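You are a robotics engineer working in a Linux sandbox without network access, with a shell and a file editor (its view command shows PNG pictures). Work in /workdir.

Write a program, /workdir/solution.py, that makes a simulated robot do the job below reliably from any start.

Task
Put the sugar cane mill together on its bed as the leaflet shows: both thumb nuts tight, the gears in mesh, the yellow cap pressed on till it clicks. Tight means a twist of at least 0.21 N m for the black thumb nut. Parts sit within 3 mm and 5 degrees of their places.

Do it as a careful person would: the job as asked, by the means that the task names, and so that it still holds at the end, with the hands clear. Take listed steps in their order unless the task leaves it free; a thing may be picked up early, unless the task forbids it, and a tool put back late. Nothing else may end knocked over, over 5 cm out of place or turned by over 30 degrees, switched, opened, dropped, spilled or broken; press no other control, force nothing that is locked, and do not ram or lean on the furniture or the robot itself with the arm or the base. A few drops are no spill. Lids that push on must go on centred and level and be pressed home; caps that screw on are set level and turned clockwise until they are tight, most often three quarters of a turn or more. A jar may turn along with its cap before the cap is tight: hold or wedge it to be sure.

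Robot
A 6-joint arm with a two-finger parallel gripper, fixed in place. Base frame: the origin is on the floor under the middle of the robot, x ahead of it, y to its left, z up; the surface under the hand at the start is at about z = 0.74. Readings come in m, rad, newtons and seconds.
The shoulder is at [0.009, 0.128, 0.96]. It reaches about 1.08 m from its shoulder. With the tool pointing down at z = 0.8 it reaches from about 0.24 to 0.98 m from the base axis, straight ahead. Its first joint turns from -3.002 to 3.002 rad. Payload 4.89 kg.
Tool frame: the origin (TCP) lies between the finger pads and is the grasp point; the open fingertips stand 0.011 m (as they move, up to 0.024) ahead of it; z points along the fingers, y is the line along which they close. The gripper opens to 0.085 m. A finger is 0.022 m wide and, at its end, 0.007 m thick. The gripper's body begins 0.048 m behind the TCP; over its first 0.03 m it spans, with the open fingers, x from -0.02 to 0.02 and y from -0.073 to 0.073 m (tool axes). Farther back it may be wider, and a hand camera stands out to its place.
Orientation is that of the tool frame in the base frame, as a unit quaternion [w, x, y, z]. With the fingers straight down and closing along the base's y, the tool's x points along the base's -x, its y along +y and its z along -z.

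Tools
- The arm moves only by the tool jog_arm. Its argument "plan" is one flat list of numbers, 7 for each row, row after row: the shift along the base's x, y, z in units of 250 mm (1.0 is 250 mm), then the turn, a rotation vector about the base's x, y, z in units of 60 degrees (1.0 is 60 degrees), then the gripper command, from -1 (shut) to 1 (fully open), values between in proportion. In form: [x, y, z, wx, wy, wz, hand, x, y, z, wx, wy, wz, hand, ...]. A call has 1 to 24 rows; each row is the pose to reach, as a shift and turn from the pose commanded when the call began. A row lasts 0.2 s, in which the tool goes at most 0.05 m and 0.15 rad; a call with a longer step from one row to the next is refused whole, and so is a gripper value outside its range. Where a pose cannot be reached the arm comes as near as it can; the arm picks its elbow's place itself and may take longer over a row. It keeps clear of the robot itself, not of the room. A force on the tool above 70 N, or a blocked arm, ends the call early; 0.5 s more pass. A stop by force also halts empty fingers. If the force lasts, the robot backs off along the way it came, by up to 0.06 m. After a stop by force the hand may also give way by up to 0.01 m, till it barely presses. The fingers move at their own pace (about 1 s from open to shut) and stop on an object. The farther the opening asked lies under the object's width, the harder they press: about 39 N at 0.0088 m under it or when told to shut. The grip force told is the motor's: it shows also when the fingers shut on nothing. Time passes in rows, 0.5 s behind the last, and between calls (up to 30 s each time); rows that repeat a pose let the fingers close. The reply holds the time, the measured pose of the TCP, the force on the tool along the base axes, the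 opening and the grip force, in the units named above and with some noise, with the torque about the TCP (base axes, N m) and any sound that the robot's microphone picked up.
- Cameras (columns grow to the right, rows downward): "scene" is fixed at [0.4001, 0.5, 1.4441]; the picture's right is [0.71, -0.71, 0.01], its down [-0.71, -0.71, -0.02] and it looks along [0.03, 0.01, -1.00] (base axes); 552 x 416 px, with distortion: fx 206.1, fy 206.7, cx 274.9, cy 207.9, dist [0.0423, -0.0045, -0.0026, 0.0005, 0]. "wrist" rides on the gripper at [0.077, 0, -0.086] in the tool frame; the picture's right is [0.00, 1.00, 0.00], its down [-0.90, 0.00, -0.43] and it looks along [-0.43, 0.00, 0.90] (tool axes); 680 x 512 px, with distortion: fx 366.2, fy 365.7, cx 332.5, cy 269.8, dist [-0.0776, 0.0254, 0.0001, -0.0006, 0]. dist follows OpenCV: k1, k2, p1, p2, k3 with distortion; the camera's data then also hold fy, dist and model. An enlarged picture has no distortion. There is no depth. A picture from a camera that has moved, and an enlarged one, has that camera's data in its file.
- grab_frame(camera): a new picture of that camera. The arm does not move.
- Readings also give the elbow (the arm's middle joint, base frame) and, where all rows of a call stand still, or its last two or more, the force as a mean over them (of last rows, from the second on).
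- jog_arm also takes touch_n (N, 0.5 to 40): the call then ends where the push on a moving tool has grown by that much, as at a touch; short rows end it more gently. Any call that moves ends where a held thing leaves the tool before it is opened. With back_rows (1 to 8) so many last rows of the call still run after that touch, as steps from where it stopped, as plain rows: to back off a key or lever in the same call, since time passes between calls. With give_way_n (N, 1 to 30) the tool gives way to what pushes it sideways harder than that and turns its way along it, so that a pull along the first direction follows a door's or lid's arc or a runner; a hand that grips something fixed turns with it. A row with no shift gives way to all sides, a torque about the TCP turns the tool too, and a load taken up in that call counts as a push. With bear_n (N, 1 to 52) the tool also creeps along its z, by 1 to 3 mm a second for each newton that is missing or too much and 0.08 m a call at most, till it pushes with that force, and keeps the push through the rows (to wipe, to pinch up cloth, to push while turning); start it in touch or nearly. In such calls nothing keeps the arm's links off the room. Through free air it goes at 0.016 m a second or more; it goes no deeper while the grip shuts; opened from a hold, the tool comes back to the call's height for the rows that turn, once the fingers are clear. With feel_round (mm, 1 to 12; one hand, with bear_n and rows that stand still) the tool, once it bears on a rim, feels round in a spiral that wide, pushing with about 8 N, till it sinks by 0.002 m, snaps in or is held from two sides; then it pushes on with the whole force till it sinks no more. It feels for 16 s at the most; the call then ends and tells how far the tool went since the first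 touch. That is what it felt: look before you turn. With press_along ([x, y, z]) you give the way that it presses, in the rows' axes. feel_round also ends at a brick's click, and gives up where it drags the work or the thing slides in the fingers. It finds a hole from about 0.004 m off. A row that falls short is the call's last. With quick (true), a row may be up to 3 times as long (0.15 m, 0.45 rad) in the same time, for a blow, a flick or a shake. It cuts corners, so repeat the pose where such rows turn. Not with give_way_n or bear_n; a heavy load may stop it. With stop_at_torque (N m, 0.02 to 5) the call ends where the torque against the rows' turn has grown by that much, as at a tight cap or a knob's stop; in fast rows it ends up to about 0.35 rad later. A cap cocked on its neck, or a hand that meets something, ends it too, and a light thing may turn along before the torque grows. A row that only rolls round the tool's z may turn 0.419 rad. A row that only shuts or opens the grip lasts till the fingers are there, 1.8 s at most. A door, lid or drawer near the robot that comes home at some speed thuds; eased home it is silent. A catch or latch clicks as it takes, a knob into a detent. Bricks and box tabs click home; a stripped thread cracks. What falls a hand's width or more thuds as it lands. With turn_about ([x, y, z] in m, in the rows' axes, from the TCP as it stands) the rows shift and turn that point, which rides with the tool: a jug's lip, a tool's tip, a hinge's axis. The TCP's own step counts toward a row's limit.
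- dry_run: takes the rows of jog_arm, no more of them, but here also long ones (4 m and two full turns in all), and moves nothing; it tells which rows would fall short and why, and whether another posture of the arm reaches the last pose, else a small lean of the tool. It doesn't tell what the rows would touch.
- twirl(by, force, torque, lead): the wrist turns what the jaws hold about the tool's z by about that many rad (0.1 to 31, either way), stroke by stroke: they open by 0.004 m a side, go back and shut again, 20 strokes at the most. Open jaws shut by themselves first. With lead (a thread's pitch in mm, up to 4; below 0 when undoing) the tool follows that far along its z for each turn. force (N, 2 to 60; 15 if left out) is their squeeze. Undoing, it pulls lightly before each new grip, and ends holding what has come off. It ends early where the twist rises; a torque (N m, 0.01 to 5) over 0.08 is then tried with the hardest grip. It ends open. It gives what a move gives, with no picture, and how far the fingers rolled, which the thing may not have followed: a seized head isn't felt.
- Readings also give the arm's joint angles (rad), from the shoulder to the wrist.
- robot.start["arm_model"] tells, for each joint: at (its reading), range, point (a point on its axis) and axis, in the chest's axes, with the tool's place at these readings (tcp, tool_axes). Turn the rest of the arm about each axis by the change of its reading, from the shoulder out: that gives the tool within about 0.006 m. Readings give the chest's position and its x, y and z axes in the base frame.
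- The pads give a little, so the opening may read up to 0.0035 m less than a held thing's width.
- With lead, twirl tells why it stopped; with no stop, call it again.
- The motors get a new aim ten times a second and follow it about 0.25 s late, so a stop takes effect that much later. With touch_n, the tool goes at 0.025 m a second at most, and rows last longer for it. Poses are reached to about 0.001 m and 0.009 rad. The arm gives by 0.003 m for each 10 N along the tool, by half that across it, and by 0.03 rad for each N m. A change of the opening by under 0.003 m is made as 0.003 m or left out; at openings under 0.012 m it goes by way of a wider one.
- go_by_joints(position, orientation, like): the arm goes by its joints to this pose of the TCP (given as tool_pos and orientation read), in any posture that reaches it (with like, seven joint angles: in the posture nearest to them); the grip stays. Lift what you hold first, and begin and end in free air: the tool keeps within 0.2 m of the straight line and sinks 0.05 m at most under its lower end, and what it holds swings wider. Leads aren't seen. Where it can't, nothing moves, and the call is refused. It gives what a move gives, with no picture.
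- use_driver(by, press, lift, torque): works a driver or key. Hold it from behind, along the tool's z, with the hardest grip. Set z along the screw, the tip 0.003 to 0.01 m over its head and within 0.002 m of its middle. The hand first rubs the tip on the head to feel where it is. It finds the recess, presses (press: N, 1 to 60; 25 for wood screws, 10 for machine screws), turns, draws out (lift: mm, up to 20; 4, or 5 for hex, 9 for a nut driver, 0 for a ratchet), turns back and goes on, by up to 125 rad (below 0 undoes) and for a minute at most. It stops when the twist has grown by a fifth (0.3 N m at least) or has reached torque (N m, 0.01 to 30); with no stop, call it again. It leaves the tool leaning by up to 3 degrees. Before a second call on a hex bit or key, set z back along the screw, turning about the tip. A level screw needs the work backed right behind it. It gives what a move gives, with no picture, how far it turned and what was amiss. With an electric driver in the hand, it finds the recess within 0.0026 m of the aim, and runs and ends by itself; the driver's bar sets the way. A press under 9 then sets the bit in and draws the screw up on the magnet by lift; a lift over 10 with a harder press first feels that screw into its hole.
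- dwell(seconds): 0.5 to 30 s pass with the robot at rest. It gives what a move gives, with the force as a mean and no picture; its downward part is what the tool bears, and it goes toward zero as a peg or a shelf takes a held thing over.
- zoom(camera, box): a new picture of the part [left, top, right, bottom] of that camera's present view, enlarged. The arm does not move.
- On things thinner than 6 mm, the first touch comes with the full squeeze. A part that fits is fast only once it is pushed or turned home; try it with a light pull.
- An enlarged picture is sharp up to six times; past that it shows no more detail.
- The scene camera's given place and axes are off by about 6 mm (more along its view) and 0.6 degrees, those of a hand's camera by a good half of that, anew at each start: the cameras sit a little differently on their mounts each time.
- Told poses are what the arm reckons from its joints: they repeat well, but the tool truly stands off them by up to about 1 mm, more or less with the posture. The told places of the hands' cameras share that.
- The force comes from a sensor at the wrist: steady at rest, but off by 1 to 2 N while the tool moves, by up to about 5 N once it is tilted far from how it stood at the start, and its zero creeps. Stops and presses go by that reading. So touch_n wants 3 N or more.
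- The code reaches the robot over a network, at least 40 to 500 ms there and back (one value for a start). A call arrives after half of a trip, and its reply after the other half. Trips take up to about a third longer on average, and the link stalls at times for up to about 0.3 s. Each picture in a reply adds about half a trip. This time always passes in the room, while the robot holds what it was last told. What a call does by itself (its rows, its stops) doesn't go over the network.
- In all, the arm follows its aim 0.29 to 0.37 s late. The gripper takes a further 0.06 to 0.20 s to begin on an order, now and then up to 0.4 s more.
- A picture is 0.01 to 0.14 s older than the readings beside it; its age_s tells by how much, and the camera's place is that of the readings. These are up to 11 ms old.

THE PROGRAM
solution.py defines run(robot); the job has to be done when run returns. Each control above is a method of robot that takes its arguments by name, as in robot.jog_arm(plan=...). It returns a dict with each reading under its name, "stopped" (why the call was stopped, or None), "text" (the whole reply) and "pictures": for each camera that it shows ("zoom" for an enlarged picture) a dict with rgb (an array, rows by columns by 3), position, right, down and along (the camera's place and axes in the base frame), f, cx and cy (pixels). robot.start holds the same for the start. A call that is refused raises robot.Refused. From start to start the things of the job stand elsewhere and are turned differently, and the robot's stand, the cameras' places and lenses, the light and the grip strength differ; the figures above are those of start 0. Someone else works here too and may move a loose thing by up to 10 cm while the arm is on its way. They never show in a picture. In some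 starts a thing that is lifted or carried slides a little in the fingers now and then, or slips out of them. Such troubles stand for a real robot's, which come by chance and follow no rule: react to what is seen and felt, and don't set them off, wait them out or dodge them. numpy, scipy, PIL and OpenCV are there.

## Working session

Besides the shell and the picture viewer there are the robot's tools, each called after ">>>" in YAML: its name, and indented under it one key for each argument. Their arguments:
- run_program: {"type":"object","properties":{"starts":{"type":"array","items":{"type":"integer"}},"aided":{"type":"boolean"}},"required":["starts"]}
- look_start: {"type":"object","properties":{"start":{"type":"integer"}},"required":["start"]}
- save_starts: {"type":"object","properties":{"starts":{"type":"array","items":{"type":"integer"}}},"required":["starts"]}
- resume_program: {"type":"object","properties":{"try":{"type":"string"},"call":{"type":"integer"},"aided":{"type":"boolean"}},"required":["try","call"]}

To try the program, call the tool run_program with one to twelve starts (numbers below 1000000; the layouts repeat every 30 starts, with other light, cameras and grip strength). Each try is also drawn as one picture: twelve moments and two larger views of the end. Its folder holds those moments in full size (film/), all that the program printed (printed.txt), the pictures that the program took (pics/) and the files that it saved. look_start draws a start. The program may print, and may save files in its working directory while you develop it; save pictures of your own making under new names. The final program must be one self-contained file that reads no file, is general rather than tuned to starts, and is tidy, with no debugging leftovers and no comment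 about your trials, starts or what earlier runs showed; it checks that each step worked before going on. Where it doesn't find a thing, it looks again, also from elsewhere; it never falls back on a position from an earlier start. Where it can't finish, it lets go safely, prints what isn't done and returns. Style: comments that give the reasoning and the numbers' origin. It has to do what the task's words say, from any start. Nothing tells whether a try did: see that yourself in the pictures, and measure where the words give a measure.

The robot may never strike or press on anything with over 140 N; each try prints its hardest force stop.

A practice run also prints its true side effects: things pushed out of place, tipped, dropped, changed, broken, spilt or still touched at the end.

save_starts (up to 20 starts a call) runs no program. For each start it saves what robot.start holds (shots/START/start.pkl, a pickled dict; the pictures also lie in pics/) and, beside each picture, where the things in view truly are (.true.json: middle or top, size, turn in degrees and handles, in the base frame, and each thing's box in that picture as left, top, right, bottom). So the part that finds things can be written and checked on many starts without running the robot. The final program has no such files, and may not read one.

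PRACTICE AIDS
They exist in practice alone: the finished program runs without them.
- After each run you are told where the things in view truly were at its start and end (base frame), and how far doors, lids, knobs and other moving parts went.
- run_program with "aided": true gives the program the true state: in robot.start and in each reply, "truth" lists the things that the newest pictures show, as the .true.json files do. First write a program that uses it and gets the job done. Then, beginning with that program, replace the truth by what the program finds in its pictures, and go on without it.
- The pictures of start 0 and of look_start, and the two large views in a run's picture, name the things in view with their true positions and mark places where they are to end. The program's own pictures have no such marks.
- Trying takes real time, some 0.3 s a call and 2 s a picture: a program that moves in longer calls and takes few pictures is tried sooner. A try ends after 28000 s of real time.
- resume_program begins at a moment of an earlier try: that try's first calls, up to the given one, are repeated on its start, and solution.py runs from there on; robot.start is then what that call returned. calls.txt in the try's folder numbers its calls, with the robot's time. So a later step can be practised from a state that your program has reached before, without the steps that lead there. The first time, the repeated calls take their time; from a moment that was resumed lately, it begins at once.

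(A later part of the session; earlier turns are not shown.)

```bash
cd /workdir && wc -l src/* && cat src/10_geometry* src/20_models*
```

```text
   283 src/10_geometry.py
   216 src/20_models.py
   190 src/30_vision.py
   150 src/40_arm.py
   187 src/50_find.py
   178 src/60_scene.py
   381 src/70_plan.py
   202 src/80_look.py
   375 src/90_job.py
  2162 total
"""Put the sugar cane mill together as its leaflet shows.

The hand camera is calibrated on the bed and the fingers, and the table is surveyed. Then
each part in turn is looked at, taken with a grasp that clears its neighbours, measured in
the fingers, lowered onto its place by feel, let go and looked at again.

Lengths are in metres and angles in radians, except in the tables of shapes (millimetres).
A pose is a 4 x 4 matrix. The parts' sizes were measured in close-up pictures.
"""
import itertools
from functools import cached_property, lru_cache, partial
from operator import itemgetter

import cv2
import numpy as np
from scipy.optimize import least_squares
from scipy.spatial import cKDTree
from scipy.spatial.transform import Rotation

MM = 0.001
DEG = np.pi / 180
UP = np.array([0.0, 0.0, 1.0])
first = itemgetter(0)


class Setback(Exception):
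    """A step did not work; looking again and repeating it may."""


class GiveUp(Exception):
    """The job cannot be finished."""


# ---------------------------------------------------------------------------- poses

def frame(axes=np.eye(3), origin=(0, 0, 0)):
    pose = np.eye(4)
    pose[:3, :3], pose[:3, 3] = axes, origin
    return pose


def shift(x=0.0, y=0.0, z=0.0):
    return frame(origin=(x, y, z))


def turn(x=0.0, y=0.0, z=0.0):
    """The pose that is turned by this rotation vector."""
    return frame(Rotation.from_rotvec([x, y, z]).as_matrix())


def twist(six):
    return shift(*six[:3]) @ turn(*six[3:6])


def inverse(pose):
    return frame(pose[:3, :3].T, -pose[:3, :3].T @ pose[:3, 3])


def carry(pose, points):
    """Points given in a pose's own axes, in the axes that the pose is given in."""
    return np.asarray(points, float) @ pose[:3, :3].T + pose[:3, 3]


def turn_between(start, end):
    return Rotation.from_matrix(end[:3, :3] @ start[:3, :3].T).as_rotvec()


def swing(source, target):
    """The shortest rotation vector that turns one unit vector into another."""
    axis = np.cross(source, target)
    size = np.linalg.norm(axis)
    return axis / max(size, 1e-12) * np.arctan2(size, np.dot(source, target))


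def turned(pose, rotation):
    """A pose turned about its own origin by a rotation vector in the outer axes."""
    return frame(turn(*rotation)[:3, :3] @ pose[:3, :3], pose[:3, 3])


def raised(pose, height):
    return shift(z=height) @ pose


def heading(vector):
    return np.arctan2(vector[1], vector[0])


def wrap(angle, period=2 * np.pi):
    return (angle + period / 2) % period - period / 2


def lean(axis):
    """The angle between an axis and the vertical, up or down."""
    return np.arccos(min(1.0, abs(axis[2])))


def upright(pose):
    return pose[2, 2] > np.cos(8 * DEG)


def about(point, rotation):
    return shift(*point) @ turn(*rotation) @ shift(*-point)


def six_of(pose):
    """The shift and the rotation vector that `twist` makes into this pose."""
    return np.r_[pose[:3, 3], Rotation.from_matrix(pose[:3, :3]).as_rotvec()]


def apart(one, other):
    return np.linalg.norm(one[:3, 3] - other[:3, 3])


def between(start, end, share, roll=None):
    """A pose on the straight way between two: it tips the shortest way and rolls about its z."""
    tip = swing(start[:3, 2], end[:3, 2])
    shortest = turn_between(turned(start, tip), end) @ end[:3, 2]
    roll = shortest if roll is None else roll + wrap(shortest - roll)
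    return shift(*(end[:3, 3] - start[:3, 3]) * share) @ turned(start, tip * share) @ turn(z=roll * share)


def hand_down(yaw, pitch=0.0):
    """Fingers down, the camera looking towards `yaw`; a positive pitch makes it look steeper."""
    return turn(z=yaw) @ turn(y=np.pi + pitch)


# ---------------------------------------------------------------------------- shapes

def spaced(low, high, step):
    return np.linspace(low, high, int(np.ceil(abs(high - low) / step)) + 1)


def ring_edge(radius, z, x, y, step):
    """Edge samples, each a point and the edge's direction there."""
    count = int(np.clip(2 * np.pi * radius / step, 12, 72))
    angle = (np.arange(count) + 0.5) * 2 * np.pi / count
    cos, sin = np.cos(angle), np.sin(angle)
    return np.c_[x + radius * cos, y + radius * sin, z + 0 * cos, -sin, cos, 0 * cos]


def line_edge(start, end, step):
    along = np.subtract(end, start)
    length = np.linalg.norm(along)
    count = int(np.clip(length / step, 1, 30))
    share = (np.arange(count)[:, None] + 0.5) / count
    return np.c_[start + share * along, np.tile(along / length, (count, 1))]


def outline(corners):
    return list(zip(corners, corners[1:] + corners[:1]))


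def box_lines(x0, x1, y0, y1, z0, z1):
    low, high = ([(x0, y0, z), (x1, y0, z), (x1, y1, z), (x0, y1, z)] for z in (z0, z1))
    return outline(low) + outline(high) + list(zip(low, high))


def drum_table(drums):
    return np.array([(*drum, 0, 0)[:5] for drum in drums], float).reshape(-1, 5) * MM


class Shape:
    """A rigid thing made of upright drums and boxes, with the edges that a camera sees of it.

    drums: (radius, low, high, x, y); boxes: (x0, x1, y0, y1, z0, z1); rims: (radius, z, x, y)
    of holes; lines: pairs of points. Plain drums and boxes hide things but show no edges; tapers
    (lower radius, upper radius, low, high, x, y) show only their outline. `hull` stands in for the
    shape where room is reckoned.
    """

    def __init__(self, drums=(), boxes=(), rims=(), lines=(), plain_drums=(), plain_boxes=(), tapers=(), hull=None):
        self.walls = [(drum[0], *drum) for drum in drum_table(drums)] + [np.multiply(row, MM) for row in tapers]
        self.drums = drum_table([*drums, *plain_drums])
        self.boxes = np.array([*boxes, *plain_boxes], float).reshape(-1, 6) * MM
        self.rings = [np.array((*rim, 0, 0)[:4]) * MM for rim in rims]
        self.rings += [(r, z, x, y) for r, low, high, x, y in drum_table(drums) for z in (low, high)]
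        self.lines = np.array([*lines, *(line for box in boxes for line in box_lines(*box))], float) * MM
        self.hull = hull or self
        self._fixed_edges = {}

    def edges(self, eye, step):
        """Samples of the edges and drum outlines that can be seen from `eye`."""
        grade = round(np.log(step) * 3)
        if grade not in self._fixed_edges:
            self._fixed_edges[grade] = np.vstack([ring_edge(*ring, step) for ring in self.rings]
                                                 + [line_edge(*line, step) for line in self.lines])
        found = [self._fixed_edges[grade]]
        for lower, upper, low, high, x, y in self.walls:
            # The outline runs along the tangents from the eye to the wall, drawn out to the eye's height.
            away, radius = eye[:2] - (x, y), lower + (upper - lower) * (eye[2] - low) / (high - low)
            if np.linalg.norm(away) > abs(radius):
                half = np.arccos(radius / np.linalg.norm(away))
                for angle in (heading(away) - half, heading(away) + half):
                    out = np.array([np.cos(angle), np.sin(angle), 0])
                    found.append(line_edge(lower * out + (x, y, low), upper * out + (x, y, high), step))
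        found = np.vstack(found)
        return found[~self.hides(found[:, :3], eye)]

    def hides(self, points, eye, grown=-0.15 * MM):
        """Which points lie behind the thing; it is shrunk a little so as not to hide its own skin."""
        ray = eye - points
        ray = np.where(np.abs(ray) < 1e-9, 1e-9, ray)
        cuts = [(self.boxes[:, None, k::2] + side * grown - points) / ray for k, side in ((0, -1), (1, 1))]
        enter, leave = np.minimum(*cuts).max(2), np.maximum(*cuts).min(2)
        hidden = (np.maximum(enter, 0) < np.minimum(leave, 1)).any(0)
        flat = (ray[:, :2] ** 2).sum(1)
        for radius, low, high, x, y in self.drums:
            off = points[:, :2] - (x, y)
            middle = -(off * ray[:, :2]).sum(1) / flat
            half = middle ** 2 - ((off ** 2).sum(1) - (radius + grown) ** 2) / flat
            half = np.sqrt(np.maximum(half, 0))
            cuts = (low - grown - points[:, 2]) / ray[:, 2], (high + grown - points[:, 2]) / ray[:, 2]
            enter = np.maximum(middle - half, np.minimum(*cuts))
            leave = np.minimum(middle + half, np.maximum(*cuts))
            hidden |= np.maximum(enter, 0) < np.minimum(leave, 1)
        return hidden

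    def distance(self, points):
        """Signed distances from points to the hull."""
        outs = [np.maximum(box[0::2] - points, points - box[1::2]).T for box in self.hull.boxes]
        outs += [(np.hypot(points[:, 0] - x, points[:, 1] - y) - radius,
                  np.maximum(low - points[:, 2], points[:, 2] - high), np.full(len(points), -1.0))
                 for radius, low, high, x, y in self.hull.drums]
        outs = np.array(outs)
        return (np.sqrt((np.maximum(outs, 0) ** 2).sum(1)) + np.minimum(outs.max(1), 0)).min(0)

    @cached_property
    def corners(self):
        """The extreme points of the hull's solids."""
        boxes = [list(itertools.product(*box.reshape(3, 2))) for box in self.hull.boxes]
        drums = [ring_edge(r, z, x, y, r / 4)[:, :3] for r, *ends, x, y in self.hull.drums for z in ends]
        return np.vstack(boxes + drums)

    @cached_property
    def clouds(self):
        """Points on each solid of the hull, closer together than a finger is thick unless it is large."""
        clouds = []
        for box in self.hull.boxes:
            sides = [spaced(a, b, max(3.5 * MM, (b - a) / 50)) for a, b in box.reshape(3, 2)]
            grid = np.stack(np.meshgrid(*sides), -1).reshape(-1, 3)
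            clouds.append(grid[(np.isclose(grid, box[0::2]) | np.isclose(grid, box[1::2])).any(1)])
        for radius, low, high, x, y in self.hull.drums:
            rings = [(radius, z) for z in spaced(low, high, 3.5 * MM)]
            rings += [(r, z) for r in spaced(0, radius, 5 * MM)[:-1] for z in (low, high)]
            clouds.append(np.vstack([ring_edge(r, z, x, y, 3.5 * MM)[:, :3] for r, z in rings]))
        return clouds

    @cached_property
    def skin(self):
        return np.vstack(self.clouds)

    @cached_property
    def middle(self):
        return (self.corners.min(0) + self.corners.max(0)) / 2

    @cached_property
    def size(self):
        """The radius of a ball round the middle that holds it."""
        return np.linalg.norm(self.corners - self.middle, axis=1).max()


class Thing:
    """A shape at a pose; `kind` is set for the loose things that are found by their colour."""

    def __init__(self, shape, pose, kind=None):
        self.shape, self.pose, self.kind = shape, pose, kind

    @property
    def skin(self):
        return carry(self.pose, self.shape.skin)

    @property
    def middle(self):
        return carry(self.pose, self.shape.middle)

    def distance(self, points):
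        return self.shape.distance(carry(inverse(self.pose), points))

    def hides(self, points, eye, grown):
        back = inverse(self.pose)
        return self.shape.hides(carry(back, points), carry(back, eye), grown)


# ---------------------------------------------------------------------------- the mill

# The bed's axes: the origin is the middle bush hole in the bed's floor, x runs along the row
# of holes (to the right as the leaflet draws it) and y points away from the spout.
TABLE_NOMINAL = 0.74
FLOOR_HEIGHT = 34 * MM
TABLE_XS, TABLE_YS = (-0.65, 0.65), (-0.27, 0.43)      # the table that the bed is bolted to
ROLLER_XS = (0, -50, 50)
STUD_XS = (-105, 105)
DRAIN_Y = -52
BED_RIMS = [(9.55, 0, x, 0) for x in ROLLER_XS] + [(15.6, 0, 0, DRAIN_Y)]
BED_WALLS = [(-130, 130, -80, -76, 0, 5), (-130, 130, 41, 45, 0, 5),
             (-130, -126, -80, 45, 0, 5), (126, 130, -80, 45, 0, 5)]
BED_SOLIDS = BED_WALLS + [
    (-130, 130, -80, 45, -20, 0),
    (-128, -98, -70, 37, -34, -20), (98, 128, -70, 37, -34, -20),       # feet
    (-154, -128, -13, 13, -34, -26), (128, 154, -13, 13, -34, -26),     # bolted tabs
    (-5, 5, -101, -80, -20, -7)]                                        # spout
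STUDS = [(3.9, 0, 100, x, 0) for x in STUD_XS]
BED_HOLES = Shape(rims=BED_RIMS, plain_drums=STUDS, plain_boxes=BED_WALLS)
BED = Shape(rims=BED_RIMS, plain_drums=STUDS, plain_boxes=BED_SOLIDS,
            lines=outline([(-130, -80, 5), (130, -80, 5), (130, 45, 5), (-130, 45, 5)]))

# The leaflet's board: y runs up its face, which leans back from its foot on the table.
LEAFLET_SLOPE = 62 * DEG
LEAFLET = Shape(plain_boxes=[(-210, 210, 0, 330, -4, 0)],
                lines=outline([(-210, 0, 0), (210, 0, 0), (210, 330, 0), (-210, 330, 0)]))


def square(side, z):
    half = side / 2
    return outline([(half, half, z), (-half, half, z), (-half, -half, z), (half, -half, z)])


def teeth(z):
    """The flanks and tips of a gear's twelve teeth, four of which face the flats of its bore."""
    tooth = [(20, -2.7, z), (24.5, -2.5, z), (28, -1.1, z), (28, 1.1, z), (24.5, 2.5, z), (20, 2.7, z)]
    rows = [carry(turn(z=k * 30 * DEG), tooth) for k in range(12)]
    return [pair for row in rows for pair in zip(row, row[1:])]


def bevelled(radius, low, high, bevel=0.5):
    """A drum with both rims broken, as two drums."""
    return [(radius, low + bevel, high - bevel), (radius - bevel, low, high)]


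def roller(square_top, pin=(), lines=()):
    """A roller from the tip of its journal: body, round neck, square shaft and the king's pin."""
    return Shape(drums=[(5, 2, 16), *bevelled(22.7, 16, 76, 0.8), (6, 76, 87), *pin], plain_drums=[(3.5, 0, 2)],
                 boxes=[(-4.2, 4.2, -4.2, 4.2, 87, square_top)], lines=lines)


def ring_marks(radius, *heights):
    return [(radius * np.cos(a), radius * np.sin(a), z) for z in heights for a in np.arange(8) * np.pi / 4]


class Cue:
    """How to spot a part: `marks` are points within it that show one of the colours from any side, `bare`
    are points that do not, which tell it from a shadow, and `tilts` (degrees) are how it may rest."""

    def __init__(self, colours, marks, tilts=(0,), bare=()):
        self.colours = set(colours.split())
        self.marks, self.bare = np.multiply(marks, MM), np.reshape(bare, (-1, 3)) * MM
        self.tilts = [np.multiply(tilt if np.ndim(tilt) else (0, tilt, 0), DEG) for tilt in tilts]


class Kind:
    """A sort of loose thing. Its own z is its axis as it is fitted, measured from its underside.

    cues: one for the part as it is laid out, and one for how else it may lie after a fall.
    colours: all that it may pass for. period: the turn about z that leaves it looking the same (0 if it
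    is round). holds: (x, low, high, width) of upright stretches that the fingers can pinch.
    """

    def __init__(self, name, count, shape, colours, cues, holds=(), period=0):
        self.name, self.count, self.shape, self.colours = name, count, shape, set(colours.split())
        self.cues, self.holds, self.period = cues, holds, period * DEG
        self.core = cues[0].marks.mean(0)

    def resting(self, tilt, level=0.0):
        """Its pose on a level surface, turned by the rotation vector `tilt`, with its core above the origin."""
        pose = turn(*tilt) @ shift(*-self.core)
        return raised(pose, level - carry(pose, self.shape.skin)[:, 2].min())

    def at(self, pose):
        return Thing(self.shape, pose, self)


# A fit mends some 10 degrees, so after a fall the tilts are tried twice that far apart.
TUMBLED = np.arange(1, 10) * 20


def propped(rolls, pitches):
    """The tilts of a long part that has rolled about its length and has one end propped up."""
    return [six_of(turn(y=pitch * DEG) @ turn(x=roll * DEG))[3:] / DEG for roll in rolls for pitch in pitches]


def roller_cues(colour):
    """A roller stands on a narrow tip, so even as laid out it may have toppled, or lean on something."""
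    marks = ring_marks(17, 20, 45, 70)
    return Cue(colour, marks, (0, 90, 75, 60, 45, 30)), Cue(colour, marks, (15, 105, 120, 135, 150))


SIDE = Kind("side roller", 2, roller(104, lines=square(5.4, 108)), "wood", roller_cues("wood"), [(0, 16, 76, 46)], 90)
KING = Kind("king roller", 1, roller(121, [(3.7, 121, 132)]), "dark shade metal", roller_cues("dark"),
            [(0, 16, 76, 46)], 90)
RACK = Kind("rack", 1,
            Shape(boxes=[(-144, 144, -34, 34, 0, 20)],
                  rims=[(15.6, 20, 109, 0)] + [(5.6, 20, x, 0) for x in (39, -35, -109)]),
            "wood", [Cue("wood", [(x, y, 18) for x in (-138, -70, 0, 70, 138) for y in (-28, 28)])], period=360)
PLATE_MARKS = [(x, y, 8) for x in (-118, -75, -25, 25, 75, 118) for y in (-17, 17)]
PLATE = Kind("top plate", 1,
             Shape(boxes=[(-122, 122, -22, 22, 0, 10)],
                   rims=[(6.5, 10, x, 0) for x in ROLLER_XS] + [(4.7, 10, x, 0) for x in STUD_XS]),
             "green", [Cue("green", PLATE_MARKS),
                       Cue("green", PLATE_MARKS, propped((0, 30, -30, 60, -60, 90), (3, 12, 22, 35)))],
             [(x, 0, 10, 44) for x in (0, -15, 15, -45, 45, -75, 75, -110, 110)], 180)
# The thin disc halfway up a gear's teeth hides their far face.
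GEAR = Kind("gear", 3,
            Shape(drums=[(12, 10, 22)], plain_drums=[(20, 0, 10), (28, 4, 6)],
                  lines=teeth(0) + teeth(10) + square(9.2, 0) + square(9.2, 22),
                  hull=Shape(drums=[(28, 0, 10), (12, 10, 22)])),
            "red", [Cue("red", ring_marks(18, 8)), Cue("red", ring_marks(19, 2, 8) + ring_marks(10, 20), TUMBLED)],
            [(0, 10, 22, 24), (0, 0, 10, 55.5)], 90)
ARM = dict(drums=[(12.5, 0, 12)], boxes=[(10, 117, -8, 8, 3, 11)])
HANDLE = dict(tapers=[(7.2, 10.4, 11, 21.5, 108, 0), (10.4, 11.3, 21.5, 46, 108, 0), (11.3, 8.8, 46, 56, 108, 0)],
              plain_drums=[(7.2, 11, 22, 108, 0), (10.4, 21.5, 47, 108, 0), (8.8, 46, 56, 108, 0)],
              rims=[(7.2, 11.2, 108, 0), (8.8, 56, 108, 0)])
HANDLE_MARKS = np.add(ring_marks(6, 25, 45), (108, 0, 0))
CRANK = Kind("crank", 1,
             Shape(**ARM, **HANDLE, lines=square(9.2, 12),
                   hull=Shape(**ARM, plain_drums=[(11, 11, 53, 108, 0), (7.5, 53, 58, 108, 0)])),
             "wood dark shade metal",
             [Cue("wood", HANDLE_MARKS),
              Cue("wood metal", [(x, 0, 7) for x in range(-5, 116, 15)] + [(108, 0, z) for z in (20, 31, 42, 53)],
                  propped(range(-120, 181, 30), (0, 15, -15, 32, -32)))],
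             [(x, 3, 11, 16) for x in (50, 35, 65, 76)] + [(108, 30, 52, 22)], 360)
BUSH = Kind("bush", 3, Shape(drums=[(9, 0, 12), *bevelled(14, 12, 20)], rims=[(5.4, 20), (5.4, 0)]),
            "yellow",
            [Cue("yellow", ring_marks(11, 17)), Cue("yellow", ring_marks(12, 17) + ring_marks(7, 2), TUMBLED)],
            [(0, 12, 20, 28), (0, 0, 12, 18)])
CAP = Kind("cap", 1,
           Shape(drums=[(11, 0, 11)], rims=[(10.7, 13), (4, 0)],
                 plain_drums=[(10.7, 11, 13), (9.5, 13, 14.3), (6, 14.3, 15.7)]),
           "yellow", [Cue("yellow", ring_marks(7, 9) + [(0, 0, 9)]), Cue("yellow", ring_marks(9, 2, 12), TUMBLED)],
           [(0, 0, 13, 22)])
# Standing, the grey parts show by their dark hollows. Upset, they show only by their many edges.
NUT = Kind("thumb nut", 2, Shape(drums=[(9, 0, 3), *bevelled(14.8, 3, 15)], rims=[(4.2, 15), (4.2, 0)]),
           "dark shade metal",
           [Cue("dark", ring_marks(11, 11), bare=ring_marks(26, 8)), Cue("metal", ring_marks(13, 5, 13), TUMBLED)],
           [(0, 3, 15, 30)])
STRAINER = Kind("strainer", 1, Shape(drums=[(15, 0, 12), *bevelled(19, 12, 21)], rims=[(13, 21)]), "shade metal",
                [Cue("shade", ring_marks(8, 18), bare=ring_marks(16, 21)),
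                 Cue("metal", ring_marks(13, 2) + ring_marks(17, 19), (0, *TUMBLED))],
                [(0, 12, 21, 38), (0, 0, 12, 30)])
PILLAR = Kind("pillar", 2, Shape(drums=bevelled(11, 0, 70), rims=[(4.4, 70), (4.4, 0)]), "shade metal",
              [Cue("shade", ring_marks(2, 70), bare=ring_marks(8, 70)),
               Cue("metal", ring_marks(9, 3, 35, 67), (90, 75, 60, 45, 30))], [(0, 0, 70, 22)])
# Large and plainly coloured things first, so that their holes and shadows are accounted for.
KINDS = [RACK, PLATE, GEAR, SIDE, KING, CRANK, BUSH, CAP, NUT, STRAINER, PILLAR]
# Squares, whose turn shows only in a close-up, and the steps in which it is open to doubt.
SQUARES = {SIDE: (Shape(boxes=[(-4.2, 4.2, -4.2, 4.2, 87, 104)]), 2 * DEG),
           KING: (Shape(boxes=[(-4.2, 4.2, -4.2, 4.2, 87, 121)]), 2 * DEG),
           GEAR: (Shape(lines=square(9.2, 22), hull=Shape(drums=[(12, 21, 22)])), 30 * DEG)}

# The leaflet's steps in their order: the part, its seat in the bed's axes, its turn there, and the
# height above the seat at which it first meets a hole or a shaft. With a tooth of the king's gear
# pointing along the row, the side gears mesh when they stand half a tooth (15 degrees) round.
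STEPS = ([(STRAINER, (0, DRAIN_Y, -12), 0, 12)]
         + [(BUSH, (x, 0, -12), 0, 12) for x in ROLLER_XS]
         + [(KING, (0, 0, -8), 0, 16)] + [(SIDE, (x, 0, -8), 15, 16) for x in ROLLER_XS[1:]]
         + [(PILLAR, (x, 0, 0), 0, 100) for x in STUD_XS]
         + [(PLATE, (0, 0, 70), 0, 55)]
         + [(NUT, (x, 0, 80), 0, 20) for x in STUD_XS]
         + [(GEAR, (0, 0, 80), 0, 45)] + [(GEAR, (x, 0, 80), 15, 21) for x in ROLLER_XS[1:]]
         + [(CRANK, (0, 0, 102), 0, 23), (CAP, (0, 0, 115), 0, 10)])


# ---------------------------------------------------------------------------- the hand

# Where the hand camera is meant to sit in the tool's axes: right, down, along and place.
CAMERA_TILT = 25.5 * DEG
MOUNT = shift(0.077, 0, -0.086) @ turn(y=-CAMERA_TILT) @ turn(z=np.pi / 2)
FULL_OPENING = 0.085
# Crisp edges of the wide open fingers: their bevels, their pads and their ends.
FINGER_EDGES = np.vstack([line_edge(np.multiply(a, (1, side, 1)) * MM, np.multiply(b, (1, side, 1)) * MM, 0.7 * MM)
                          for side in (1, -1) for a, b in [
                              ((11, 44.37, 4), (11, 44.37, -21)), ((11, 49.54, 4), (11, 49.54, -21)),
                              ((11, 44.6, 7.45), (11, 48.6, 7.45)), ((-11, 42.93, 3), (-11, 42.93, -19)),
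                              ((-5, 42.6, 10.15), (5, 42.6, 10.15))]])


def fingertip(opening):
    """How far the tips stand ahead of the TCP: 10.3 mm when open, then on the arc of a 57 mm link."""
    return (np.sqrt(57.2 ** 2 - (opening / MM / 2 - 5.3) ** 2) - 33.0) * MM


@lru_cache(64)
def hand_shape(opening, whole=True):
    """The gripper in the tool's axes, by its data and pictures of it; if `whole`, with its camera and the wrist."""
    pad, tip = opening / MM / 2, fingertip(opening) / MM
    finger = [(-11, 11, pad, pad + 7, tip - 38, tip),
              (-8, 8, pad + 7, pad + 13, tip - 38, tip - 6),
              (-19.5, 19.5, pad + 1, pad + 16, tip - 52, tip - 37),
              (-14, 14, pad + 16, pad + 34, tip - 60, tip - 42),
              (-14, 14, pad + 20, max(50, pad + 34), tip - 72, tip - 55),
              (-19.5, 19.5, max(pad - 12, 3), pad + 12, tip - 68, tip - 50)]
    other = [(x0, x1, -y1, -y0, z0, z1) for x0, x1, y0, y1, z0, z1 in finger]
    body = [(-19.5, 19.5, -30, 30, -100, -48), (-19.5, 19.5, -72, 72, -98, tip - 68)]
    fittings = [(-56, -30, -14, 14, -123, -83), (30, 70, -8, 8, -128, -102), (62, 99, -15, 15, -117, -81)]
    wrist = [(39, -190, -99), (60, -300, -190)]
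    if not whole:
        return Shape(plain_boxes=finger + other + body)
    return Shape(plain_boxes=finger + other + body + fittings, plain_drums=wrist)
```

```bash
cd /workdir && cat src/30_vision*
```

```text
# ---------------------------------------------------------------------------- pictures

class View:
    """One undistorted picture and the pose of the camera that took it."""

    def __init__(self, picture, mount_error=np.eye(4), opening=None):
        axes = np.array([picture["right"], picture["down"], picture["along"]]).T
        self.told = frame(Rotation.from_matrix(axes).as_matrix(), picture["position"])
        self.pose = self.told @ mount_error
        self.tool = self.told @ inverse(MOUNT)
        self.focal = picture["f"]
        self.centre = np.array([picture["cx"], picture["cy"]])
        self.rgb = np.asarray(picture["rgb"])
        self.size = np.array(self.rgb.shape[1::-1])
        self.hand = [] if opening is None else [Thing(hand_shape(round(opening, 4), False), self.tool)]
        self._cache = {}

    def cached(self, key, make):
        if key not in self._cache:
            self._cache[key] = make()
        return self._cache[key]

    def project(self, seen):
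        """Pixels of points given in the camera's axes."""
        return seen[..., :2] / np.maximum(seen[..., 2:], 1e-3) * self.focal + self.centre

    def pixels(self, points):
        return self.project(carry(inverse(self.pose), points))

    def inside(self, pixels):
        return ((pixels > 2) & (pixels < self.size - 3)).all(-1)

    def on_plane(self, pixels, height):
        """Where the rays through these pixels meet the level plane at this height."""
        flat = (np.asarray(pixels, float) - self.centre) / self.focal
        rays = np.concatenate([flat, np.ones_like(flat[..., :1])], -1) @ self.pose[:3, :3].T
        return self.pose[:3, 3] + rays * (height - self.pose[2, 3]) / np.minimum(rays[..., 2:], -1e-3)

    def pixel_size(self, point):
        return np.linalg.norm(point - self.pose[:3, 3]) / self.focal

    def shows(self, point):
        """Whether a point is in the picture and not behind the fingers."""
        return bool(self.inside(self.pixels(point))) and not any(
            hand.hides(point[None], self.pose[:3, 3], 0)[0] for hand in self.hand)

    def outlines(self, thing):
        """The top height and the outline in pixels of each of a thing's solids."""
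        def make():
            found = []
            for cloud in thing.shape.clouds:
                points = carry(thing.pose, cloud)
                seen = carry(inverse(self.pose), points)
                pixels = self.project(seen[seen[:, 2] > 0.02])
                if len(pixels) > 2:
                    found.append((points[:, 2].max(), cv2.convexHull(np.round(pixels).astype(np.int32))))
            return found
        return self.cached((thing.shape, thing.pose.tobytes()), make)

    def heights(self, things, colours, within):
        """For each pixel, how high the tallest known solid in it stands: what is lower may be hidden.

        Things of these colours count as 2 m high, and so does all beyond the thing `within`, if one is given.
        """
        heights = np.full(self.rgb.shape[:2], 0 if within is None else 2, np.float32)
        solids = [(2.0 if thing.kind and colours & thing.kind.colours else top, corners)
                  for thing in [*self.hand, *things, within] if thing for top, corners in self.outlines(thing)]
        for top, corners in sorted(solids, key=first):
            cv2.fillConvexPoly(heights, corners, float(top))
        return cv2.dilate(heights, np.ones((5, 5)))

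    def paint(self, colours, white):
        """Where the picture shows any of some of the parts' colours; `white` is the table's colour.

        The limits lie between the parts' measured spreads of log colour ratio and of lightness.
        """
        def make():
            rgb = cv2.blur(self.rgb.astype(np.float32), (3, 3)) / white + 0.02
            red, blue = np.log(rgb[..., 0] / rgb[..., 1]), np.log(rgb[..., 2] / rgb[..., 1])
            light = rgb.mean(2)
            plain = light[(np.abs(red) < 0.06) & (np.abs(blue) < 0.1) & (light > 0.6)]
            light = light / (np.median(plain) if plain.size > 0.1 * light.size else 1.0)
            grey = (np.abs(red) < 0.22) & (blue > -0.3)
            # Shadows are soft, so it is sharp edges, and the gaps between them, that show bare metal.
            sharp = np.linalg.norm(self.slopes, axis=(0, 3)) > 0.06
            gap = int(0.012 / self.pixel_size(self.on_plane(self.size / 2, TABLE_NOMINAL))) | 1
            sharp = cv2.morphologyEx(np.uint8(sharp & grey), cv2.MORPH_CLOSE, np.ones((gap, gap))) > 0
            return {"green": red < -0.25, "red": red > 0.42, "metal": sharp | grey & (light < 0.4),
                    "wood": (red > 0.08) & (red < 0.35) & (blue > -0.65) & (blue < -0.16) & (light > 0.38),
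                    "yellow": (red > -0.15) & (red < 0.4) & (blue < np.where(light > 0.9, -0.22, -0.55)),
                    "dark": grey & (light < 0.56), "shade": grey & (light < 0.68)}
        return np.any([self.cached("paint", make)[colour] for colour in colours], 0).astype(np.float32)

    @cached_property
    def tones(self):
        """Logarithmic colour, so that an edge counts the same in shade as in light."""
        return cv2.GaussianBlur(np.log(self.rgb + np.float32(25)), (0, 0), 0.8)

    @cached_property
    def slopes(self):
        return np.array([cv2.Sobel(self.tones, -1, *order) / 8 for order in ((1, 0), (0, 1))])

    def edge_field(self, blur):
        """Twice the edge normal's angle as (cos, sin), shrunk where the edge is no more than grain."""
        def make():
            gx, gy = self.slopes
            xx, yy, xy = (cv2.GaussianBlur(p.sum(2), (0, 0), blur) for p in (gx * gx, gy * gy, gx * gy))
            return np.dstack([xx - yy, 2 * xy]) / (xx + yy + 3 * np.median(xx + yy))[..., None]
        return self.cached(blur, make)

    def edges(self, shape, pose, blockers=(), spacing=5):
        """A shape's edge samples that this picture can show, about `spacing` pixels apart."""
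        eye = self.pose[:3, 3]
        edges = shape.edges(carry(inverse(pose), eye), spacing * self.pixel_size(carry(pose, shape.middle)))
        points = carry(pose, edges[:, :3])
        free = self.inside(self.pixels(points))
        for other in [*self.hand, *blockers]:
            free &= ~other.hides(points, eye, 0.3 * MM)
        return edges[free]

    def trace(self, edges, pose, offsets=np.zeros(3)):
        """Pixels and picture normals of edge samples at a pose in the camera's axes."""
        points = carry(pose, edges[:, :3]) + offsets
        pixels = self.project(points)
        along = self.project(points + 1e-5 * edges[:, 3:] @ pose[:3, :3].T) - pixels
        return pixels, along[..., ::-1] * (1, -1) / (np.linalg.norm(along, axis=-1, keepdims=True) + 1e-12)

    def agreement(self, edges, pose, offsets=np.zeros((1, 3)), blur=1.0):
        """For each offset of a pose, how well the picture's edges follow a shape's: 0 is chance, 1 is all."""
        if len(edges) == 0:
            return np.zeros(len(offsets))
        pixels, normals = self.trace(edges, inverse(self.pose) @ pose, (offsets @ self.pose[:3, :3])[:, None])
        field = sample(self.edge_field(blur), pixels)
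        nx, ny = normals[..., 0], normals[..., 1]
        return (field[..., 0] * (nx * nx - ny * ny) + field[..., 1] * 2 * nx * ny).mean(1)

    def crossings(self, pixels, normals, reach):
        """Places (pixels along each normal) and strengths of the edges that the normals cross."""
        steps = np.arange(-reach - 1, reach + 1.1, 0.5)
        line = pixels[:, None] + steps[:, None] * normals[:, None]
        beside = (normals[:, ::-1] * (1, -1))[:, None]
        profile = sum(sample(self.tones, line + k * beside, cv2.BORDER_REPLICATE) for k in (-1.5, 0, 1.5)) / 3
        slope = np.linalg.norm(profile[:, 2:] - profile[:, :-2], axis=2)
        before, here, after = slope[:, :-2], slope[:, 1:-1], slope[:, 2:]
        peak = (here > before) & (here >= after)
        fine = 0.25 * (before - after) / np.where(peak, before - 2 * here + after, -1)
        return steps[2:-2] + fine * peak, here * peak


def sample(image, pixels, border=cv2.BORDER_CONSTANT):
    """An image's values at rows of pixels, in batches that OpenCV can take."""
    return np.concatenate([cv2.remap(image, pixels[k:k + 30000].astype(np.float32), None, cv2.INTER_LINEAR,
                                     borderMode=border) for k in range(0, len(pixels), 30000)])


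def fit_edges(sightings, spread, widths):
    """Fit unknowns, all zero at first, so that model edges fall on picture edges.

    sightings: (view, edge samples, function from the unknowns to the pose in the camera's axes).
    spread: how far each unknown is likely to be from zero. widths: how far, in pixels, an edge
    is looked for in each round. Every nearby picture edge pulls by its strength and nearness,
    so that a wrong neighbour loses out as the width shrinks.
    """
    sightings = [s for s in sightings if len(s[1])]
    unknowns, prior = np.zeros(len(spread)), np.diag(np.asarray(spread, float) ** -2)
    for width in widths if sightings else ():
        slopes, places, strengths = [], [], []
        for view, edges, pose_of in sightings:
            pixels, normals = view.trace(edges, pose_of(unknowns))
            moved = [view.project(carry(pose_of(unknowns + nudge), edges[:, :3]))
                     for nudge in 1e-5 * np.eye(len(spread))]
            slopes.append(((np.array(moved) - pixels) * normals).sum(2).T / 1e-5)
            place, strength = view.crossings(pixels, normals, int(2.5 * width) + 2)
            places.append(place)
            strengths.append(strength * view.inside(pixels)[:, None])
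        slopes, places, strengths = np.vstack(slopes), np.vstack(places), np.vstack(strengths)
        step = np.zeros(len(spread))
        for _ in range(8):
            miss = (places - (slopes @ step)[:, None]) / width
            pull = np.minimum(strengths, 0.3) ** 2 * np.exp(-0.5 * miss ** 2)
            # Steps in tone under 3 % a pixel are mostly grain or shading.
            pull /= pull.sum(1, keepdims=True) + 0.03 ** 2
            # Neighbouring samples err alike, so only about one in four is worth counting.
            scale = 0.25 / width ** 2
            step = np.linalg.solve(scale * (slopes.T * pull.sum(1)) @ slopes + prior,
                                   scale * slopes.T @ (pull * places).sum(1) - prior @ unknowns)
        unknowns = unknowns + step
    return unknowns
```

```bash
cd /workdir && cat src/40_arm*
```

```text
# ---------------------------------------------------------------------------- the arm

ROW_SHIFT, ROW_TURN, MOST_ROWS = 0.048, 0.14, 24     # just inside what jog_arm allows
NEAREST = 0.46                                       # a tool nearer to the first joint folds the arm far back
JOINTS = [0, 1, 3, 4, 5, 6]                          # the third of the seven readings is a dummy


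class Arm:
    """Moves, grips and pictures, with the latest readings."""

    def __init__(self, robot):
        self.robot = robot
        self.model = {key: np.array(value) for key, value in robot.start["arm_model"].items()}
        self.chest = frame(np.array(robot.start["chest axes"]).T, robot.start["chest position"])
        self.foot = carry(self.chest, self.model["point"][0])
        self.mount_error = np.eye(4)
        self.heard = ""
        # The told places of the TCP and of the camera differ by a steady fraction of a millimetre.
        # The camera's has more digits, so the readings are brought into line with it.
        self.bias = np.zeros(3)
        self.read(robot.start)
        self.grip = 2 * min(self.opening / FULL_OPENING, 1.0) - 1
        self.frame_size = np.array(robot.start["pictures"]["wrist"]["rgb"].shape[1::-1])
        self.lens = robot.start["pictures"]["wrist"]

    def read(self, reply):
        w, x, y, z = reply["orientation"]
        self.pose = frame(Rotation.from_quat([x, y, z, w]).as_matrix(), reply["tool_pos"] + self.bias)
        self.joints = np.array(reply["joint angles"])[JOINTS]
        self.opening = reply["gripper_width"]
        self.squeeze = reply["gripper_force"]
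        self.heard += str(reply.get("heard") or "")
        return reply

    def forward(self, joints):
        """The tool's pose at these joint angles, and each joint's axis and a point on it."""
        pose, axes, points = self.chest, [], []
        for k, angle in zip(JOINTS, joints):
            point, axis = self.model["point"][k], self.model["axis"][k]
            axes.append(pose[:3, :3] @ axis)
            points.append(carry(pose, point))
            pose = pose @ shift(*point) @ turn(*axis * (angle - self.model["at"][k])) @ shift(*-point)
        return pose @ frame(self.model["tool_axes"].T, self.model["tcp"]), np.array(axes), np.array(points)

    @staticmethod
    def ease(joints):
        """How far a posture is from an awkward one; below zero if it is awkward.

        The robot's mast and body are in the way of an arm that is turned far to the right, leant back or
        folded under. The other limits are the stretched elbow, the wrist's singular line and the roll's stops.
        """
        base, shoulder, elbow, _, wrist, roll = joints
        return min(base + 1.78, shoulder + 0.25, 2.6 - elbow, 3.25 - shoulder - elbow,
                   elbow - 0.3, 1.17 - abs(wrist - np.pi / 2), 2.85 - abs(roll))

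    def solve(self, target, slack=0.0):
        """Joint angles for a pose in the start's elbow-up posture, or None if it is more awkward than `slack`."""
        joints = self.model["at"][JOINTS].astype(float)
        home = self.forward(joints)[0]
        joints[0] += wrap(heading(target[:3, 3] - self.foot) - heading(home[:3, 3] - self.foot))
        joints[5] += wrap(joints[0] - self.model["at"][0] - heading(target[:3, 1]) + heading(home[:3, 1]))
        for _ in range(25):
            pose, axes, points = self.forward(joints)
            error = np.r_[target[:3, 3] - pose[:3, 3], turn_between(pose, target)]
            if np.abs(error).max() < 1e-4:
                break
            slopes = np.c_[np.cross(axes, pose[:3, 3] - points), axes].T
            step = np.linalg.solve(slopes.T @ slopes + 1e-5 * np.eye(6), slopes.T @ error)
            joints += step / max(1.0, np.abs(step).max() / 0.5)
        else:
            return None
        joints[5] = wrap(joints[5])
        return joints if self.ease(joints) > -slack else None

    def jog(self, steps, **options):
        """Run rows, each a shift and a rotation vector from where the tool is aimed now."""
        rows = np.c_[np.array(steps) / np.repeat([0.25, 60 * DEG], 3), np.full(len(steps), self.grip)]
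        return self.read(self.robot.jog_arm(plan=rows.ravel().tolist(), **options))

    def outwards(self, pose):
        """The level vector from the arm's first joint to a pose."""
        return (pose[:3, 3] - self.foot) * (1, 1, 0)

    def way_to(self, start, end, speed):
        """Poses 0.2 s apart on the way to `end`: straight, but not across the arm's own foot."""
        joints, final = self.solve(start), self.solve(end)
        joints = self.joints if joints is None else joints
        # Roll the way round that the wrist's stops allow.
        roll = None if final is None else (final[5] - joints[5]) - (final[0] - joints[0])
        least = min(NEAREST, *(np.linalg.norm(self.outwards(pose)) for pose in (start, end)))

        def at(share):
            pose = between(start, end, share, roll)
            out = self.outwards(pose)
            return shift(*out * max(0.0, least / np.linalg.norm(out) - 1)) @ pose

        rough = [at(share) for share in np.linspace(0, 1, 11)]
        rows = max(max(apart(a, b) / min(0.2 * speed, ROW_SHIFT), np.linalg.norm(turn_between(a, b)) / ROW_TURN)
                   for a, b in zip(rough, rough[1:]))
        # Eased rows peak at 1.5 times their mean length.
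        share = np.linspace(0, 1, int(1.5 * 10 * rows) + 2)
        return [at(s) for s in share ** 2 * (3 - 2 * share)]

    def follow(self, poses, **options):
        """Run through poses, the first of which is where the tool is; the reason for an early end, if any."""
        for k in range(0, len(poses) - 1, MOST_ROWS):
            base = poses[k]
            reply = self.jog([np.r_[pose[:3, 3] - base[:3, 3], turn_between(base, pose)]
                              for pose in poses[k + 1:k + 1 + MOST_ROWS]], **options)
            if reply["stopped"] or "out of reach" in reply["text"]:
                return reply["stopped"] or "out of reach"
        return None

    def move(self, *targets, speed=0.2):
        """Go straight from pose to pose through free air."""
        poses = [self.pose]
        for target in targets:
            poses += self.way_to(poses[-1], target, speed)[1:]
        ended = self.follow(poses + poses[-1:])
        if ended:
            raise Setback(f"a move ended early: {ended}")

    def feel(self, way, step=1 * MM, force=3.0):
        """Go by the vector `way` in short rows until something is touched; whether it was."""
        count = int(np.ceil(np.linalg.norm(way) / step))
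        ended = self.follow([shift(*way * k / count) @ self.pose for k in range(count + 1)], touch_n=force)
        if ended and "force on the tool changed" not in ended:
            raise Setback(f"a move ended early: {ended}")
        return bool(ended)

    def set_opening(self, opening):
        self.grip = float(np.clip(2 * opening / FULL_OPENING - 1, -1, 1))
        self.jog(np.zeros((2, 6)))

    def picture(self, point=None, span=None):
        """An enlarged hand camera picture `span` wide round a point, or the whole view."""
        box = np.r_[0, 0, self.frame_size]
        if point is not None:
            seen = carry(inverse(self.pose @ MOUNT @ self.mount_error), point)
            middle = seen[:2] / seen[2] * self.lens["f"] + (self.lens["cx"], self.lens["cy"])
            half = self.frame_size / 2 * np.clip(span / seen[2] * self.lens["f"] / self.frame_size[0], 1 / 6, 1)
            middle = np.clip(middle, half, self.frame_size - half)
            box = np.r_[middle - half, middle + half]
        reply = self.robot.zoom(camera="wrist", box=[int(round(edge)) for edge in box])
        view = View(reply["pictures"]["zoom"], self.mount_error, self.opening)
        self.bias = self.bias + 0.3 * (view.tool[:3, 3] - self.pose[:3, 3])
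        self.pose = view.tool
        return view
```

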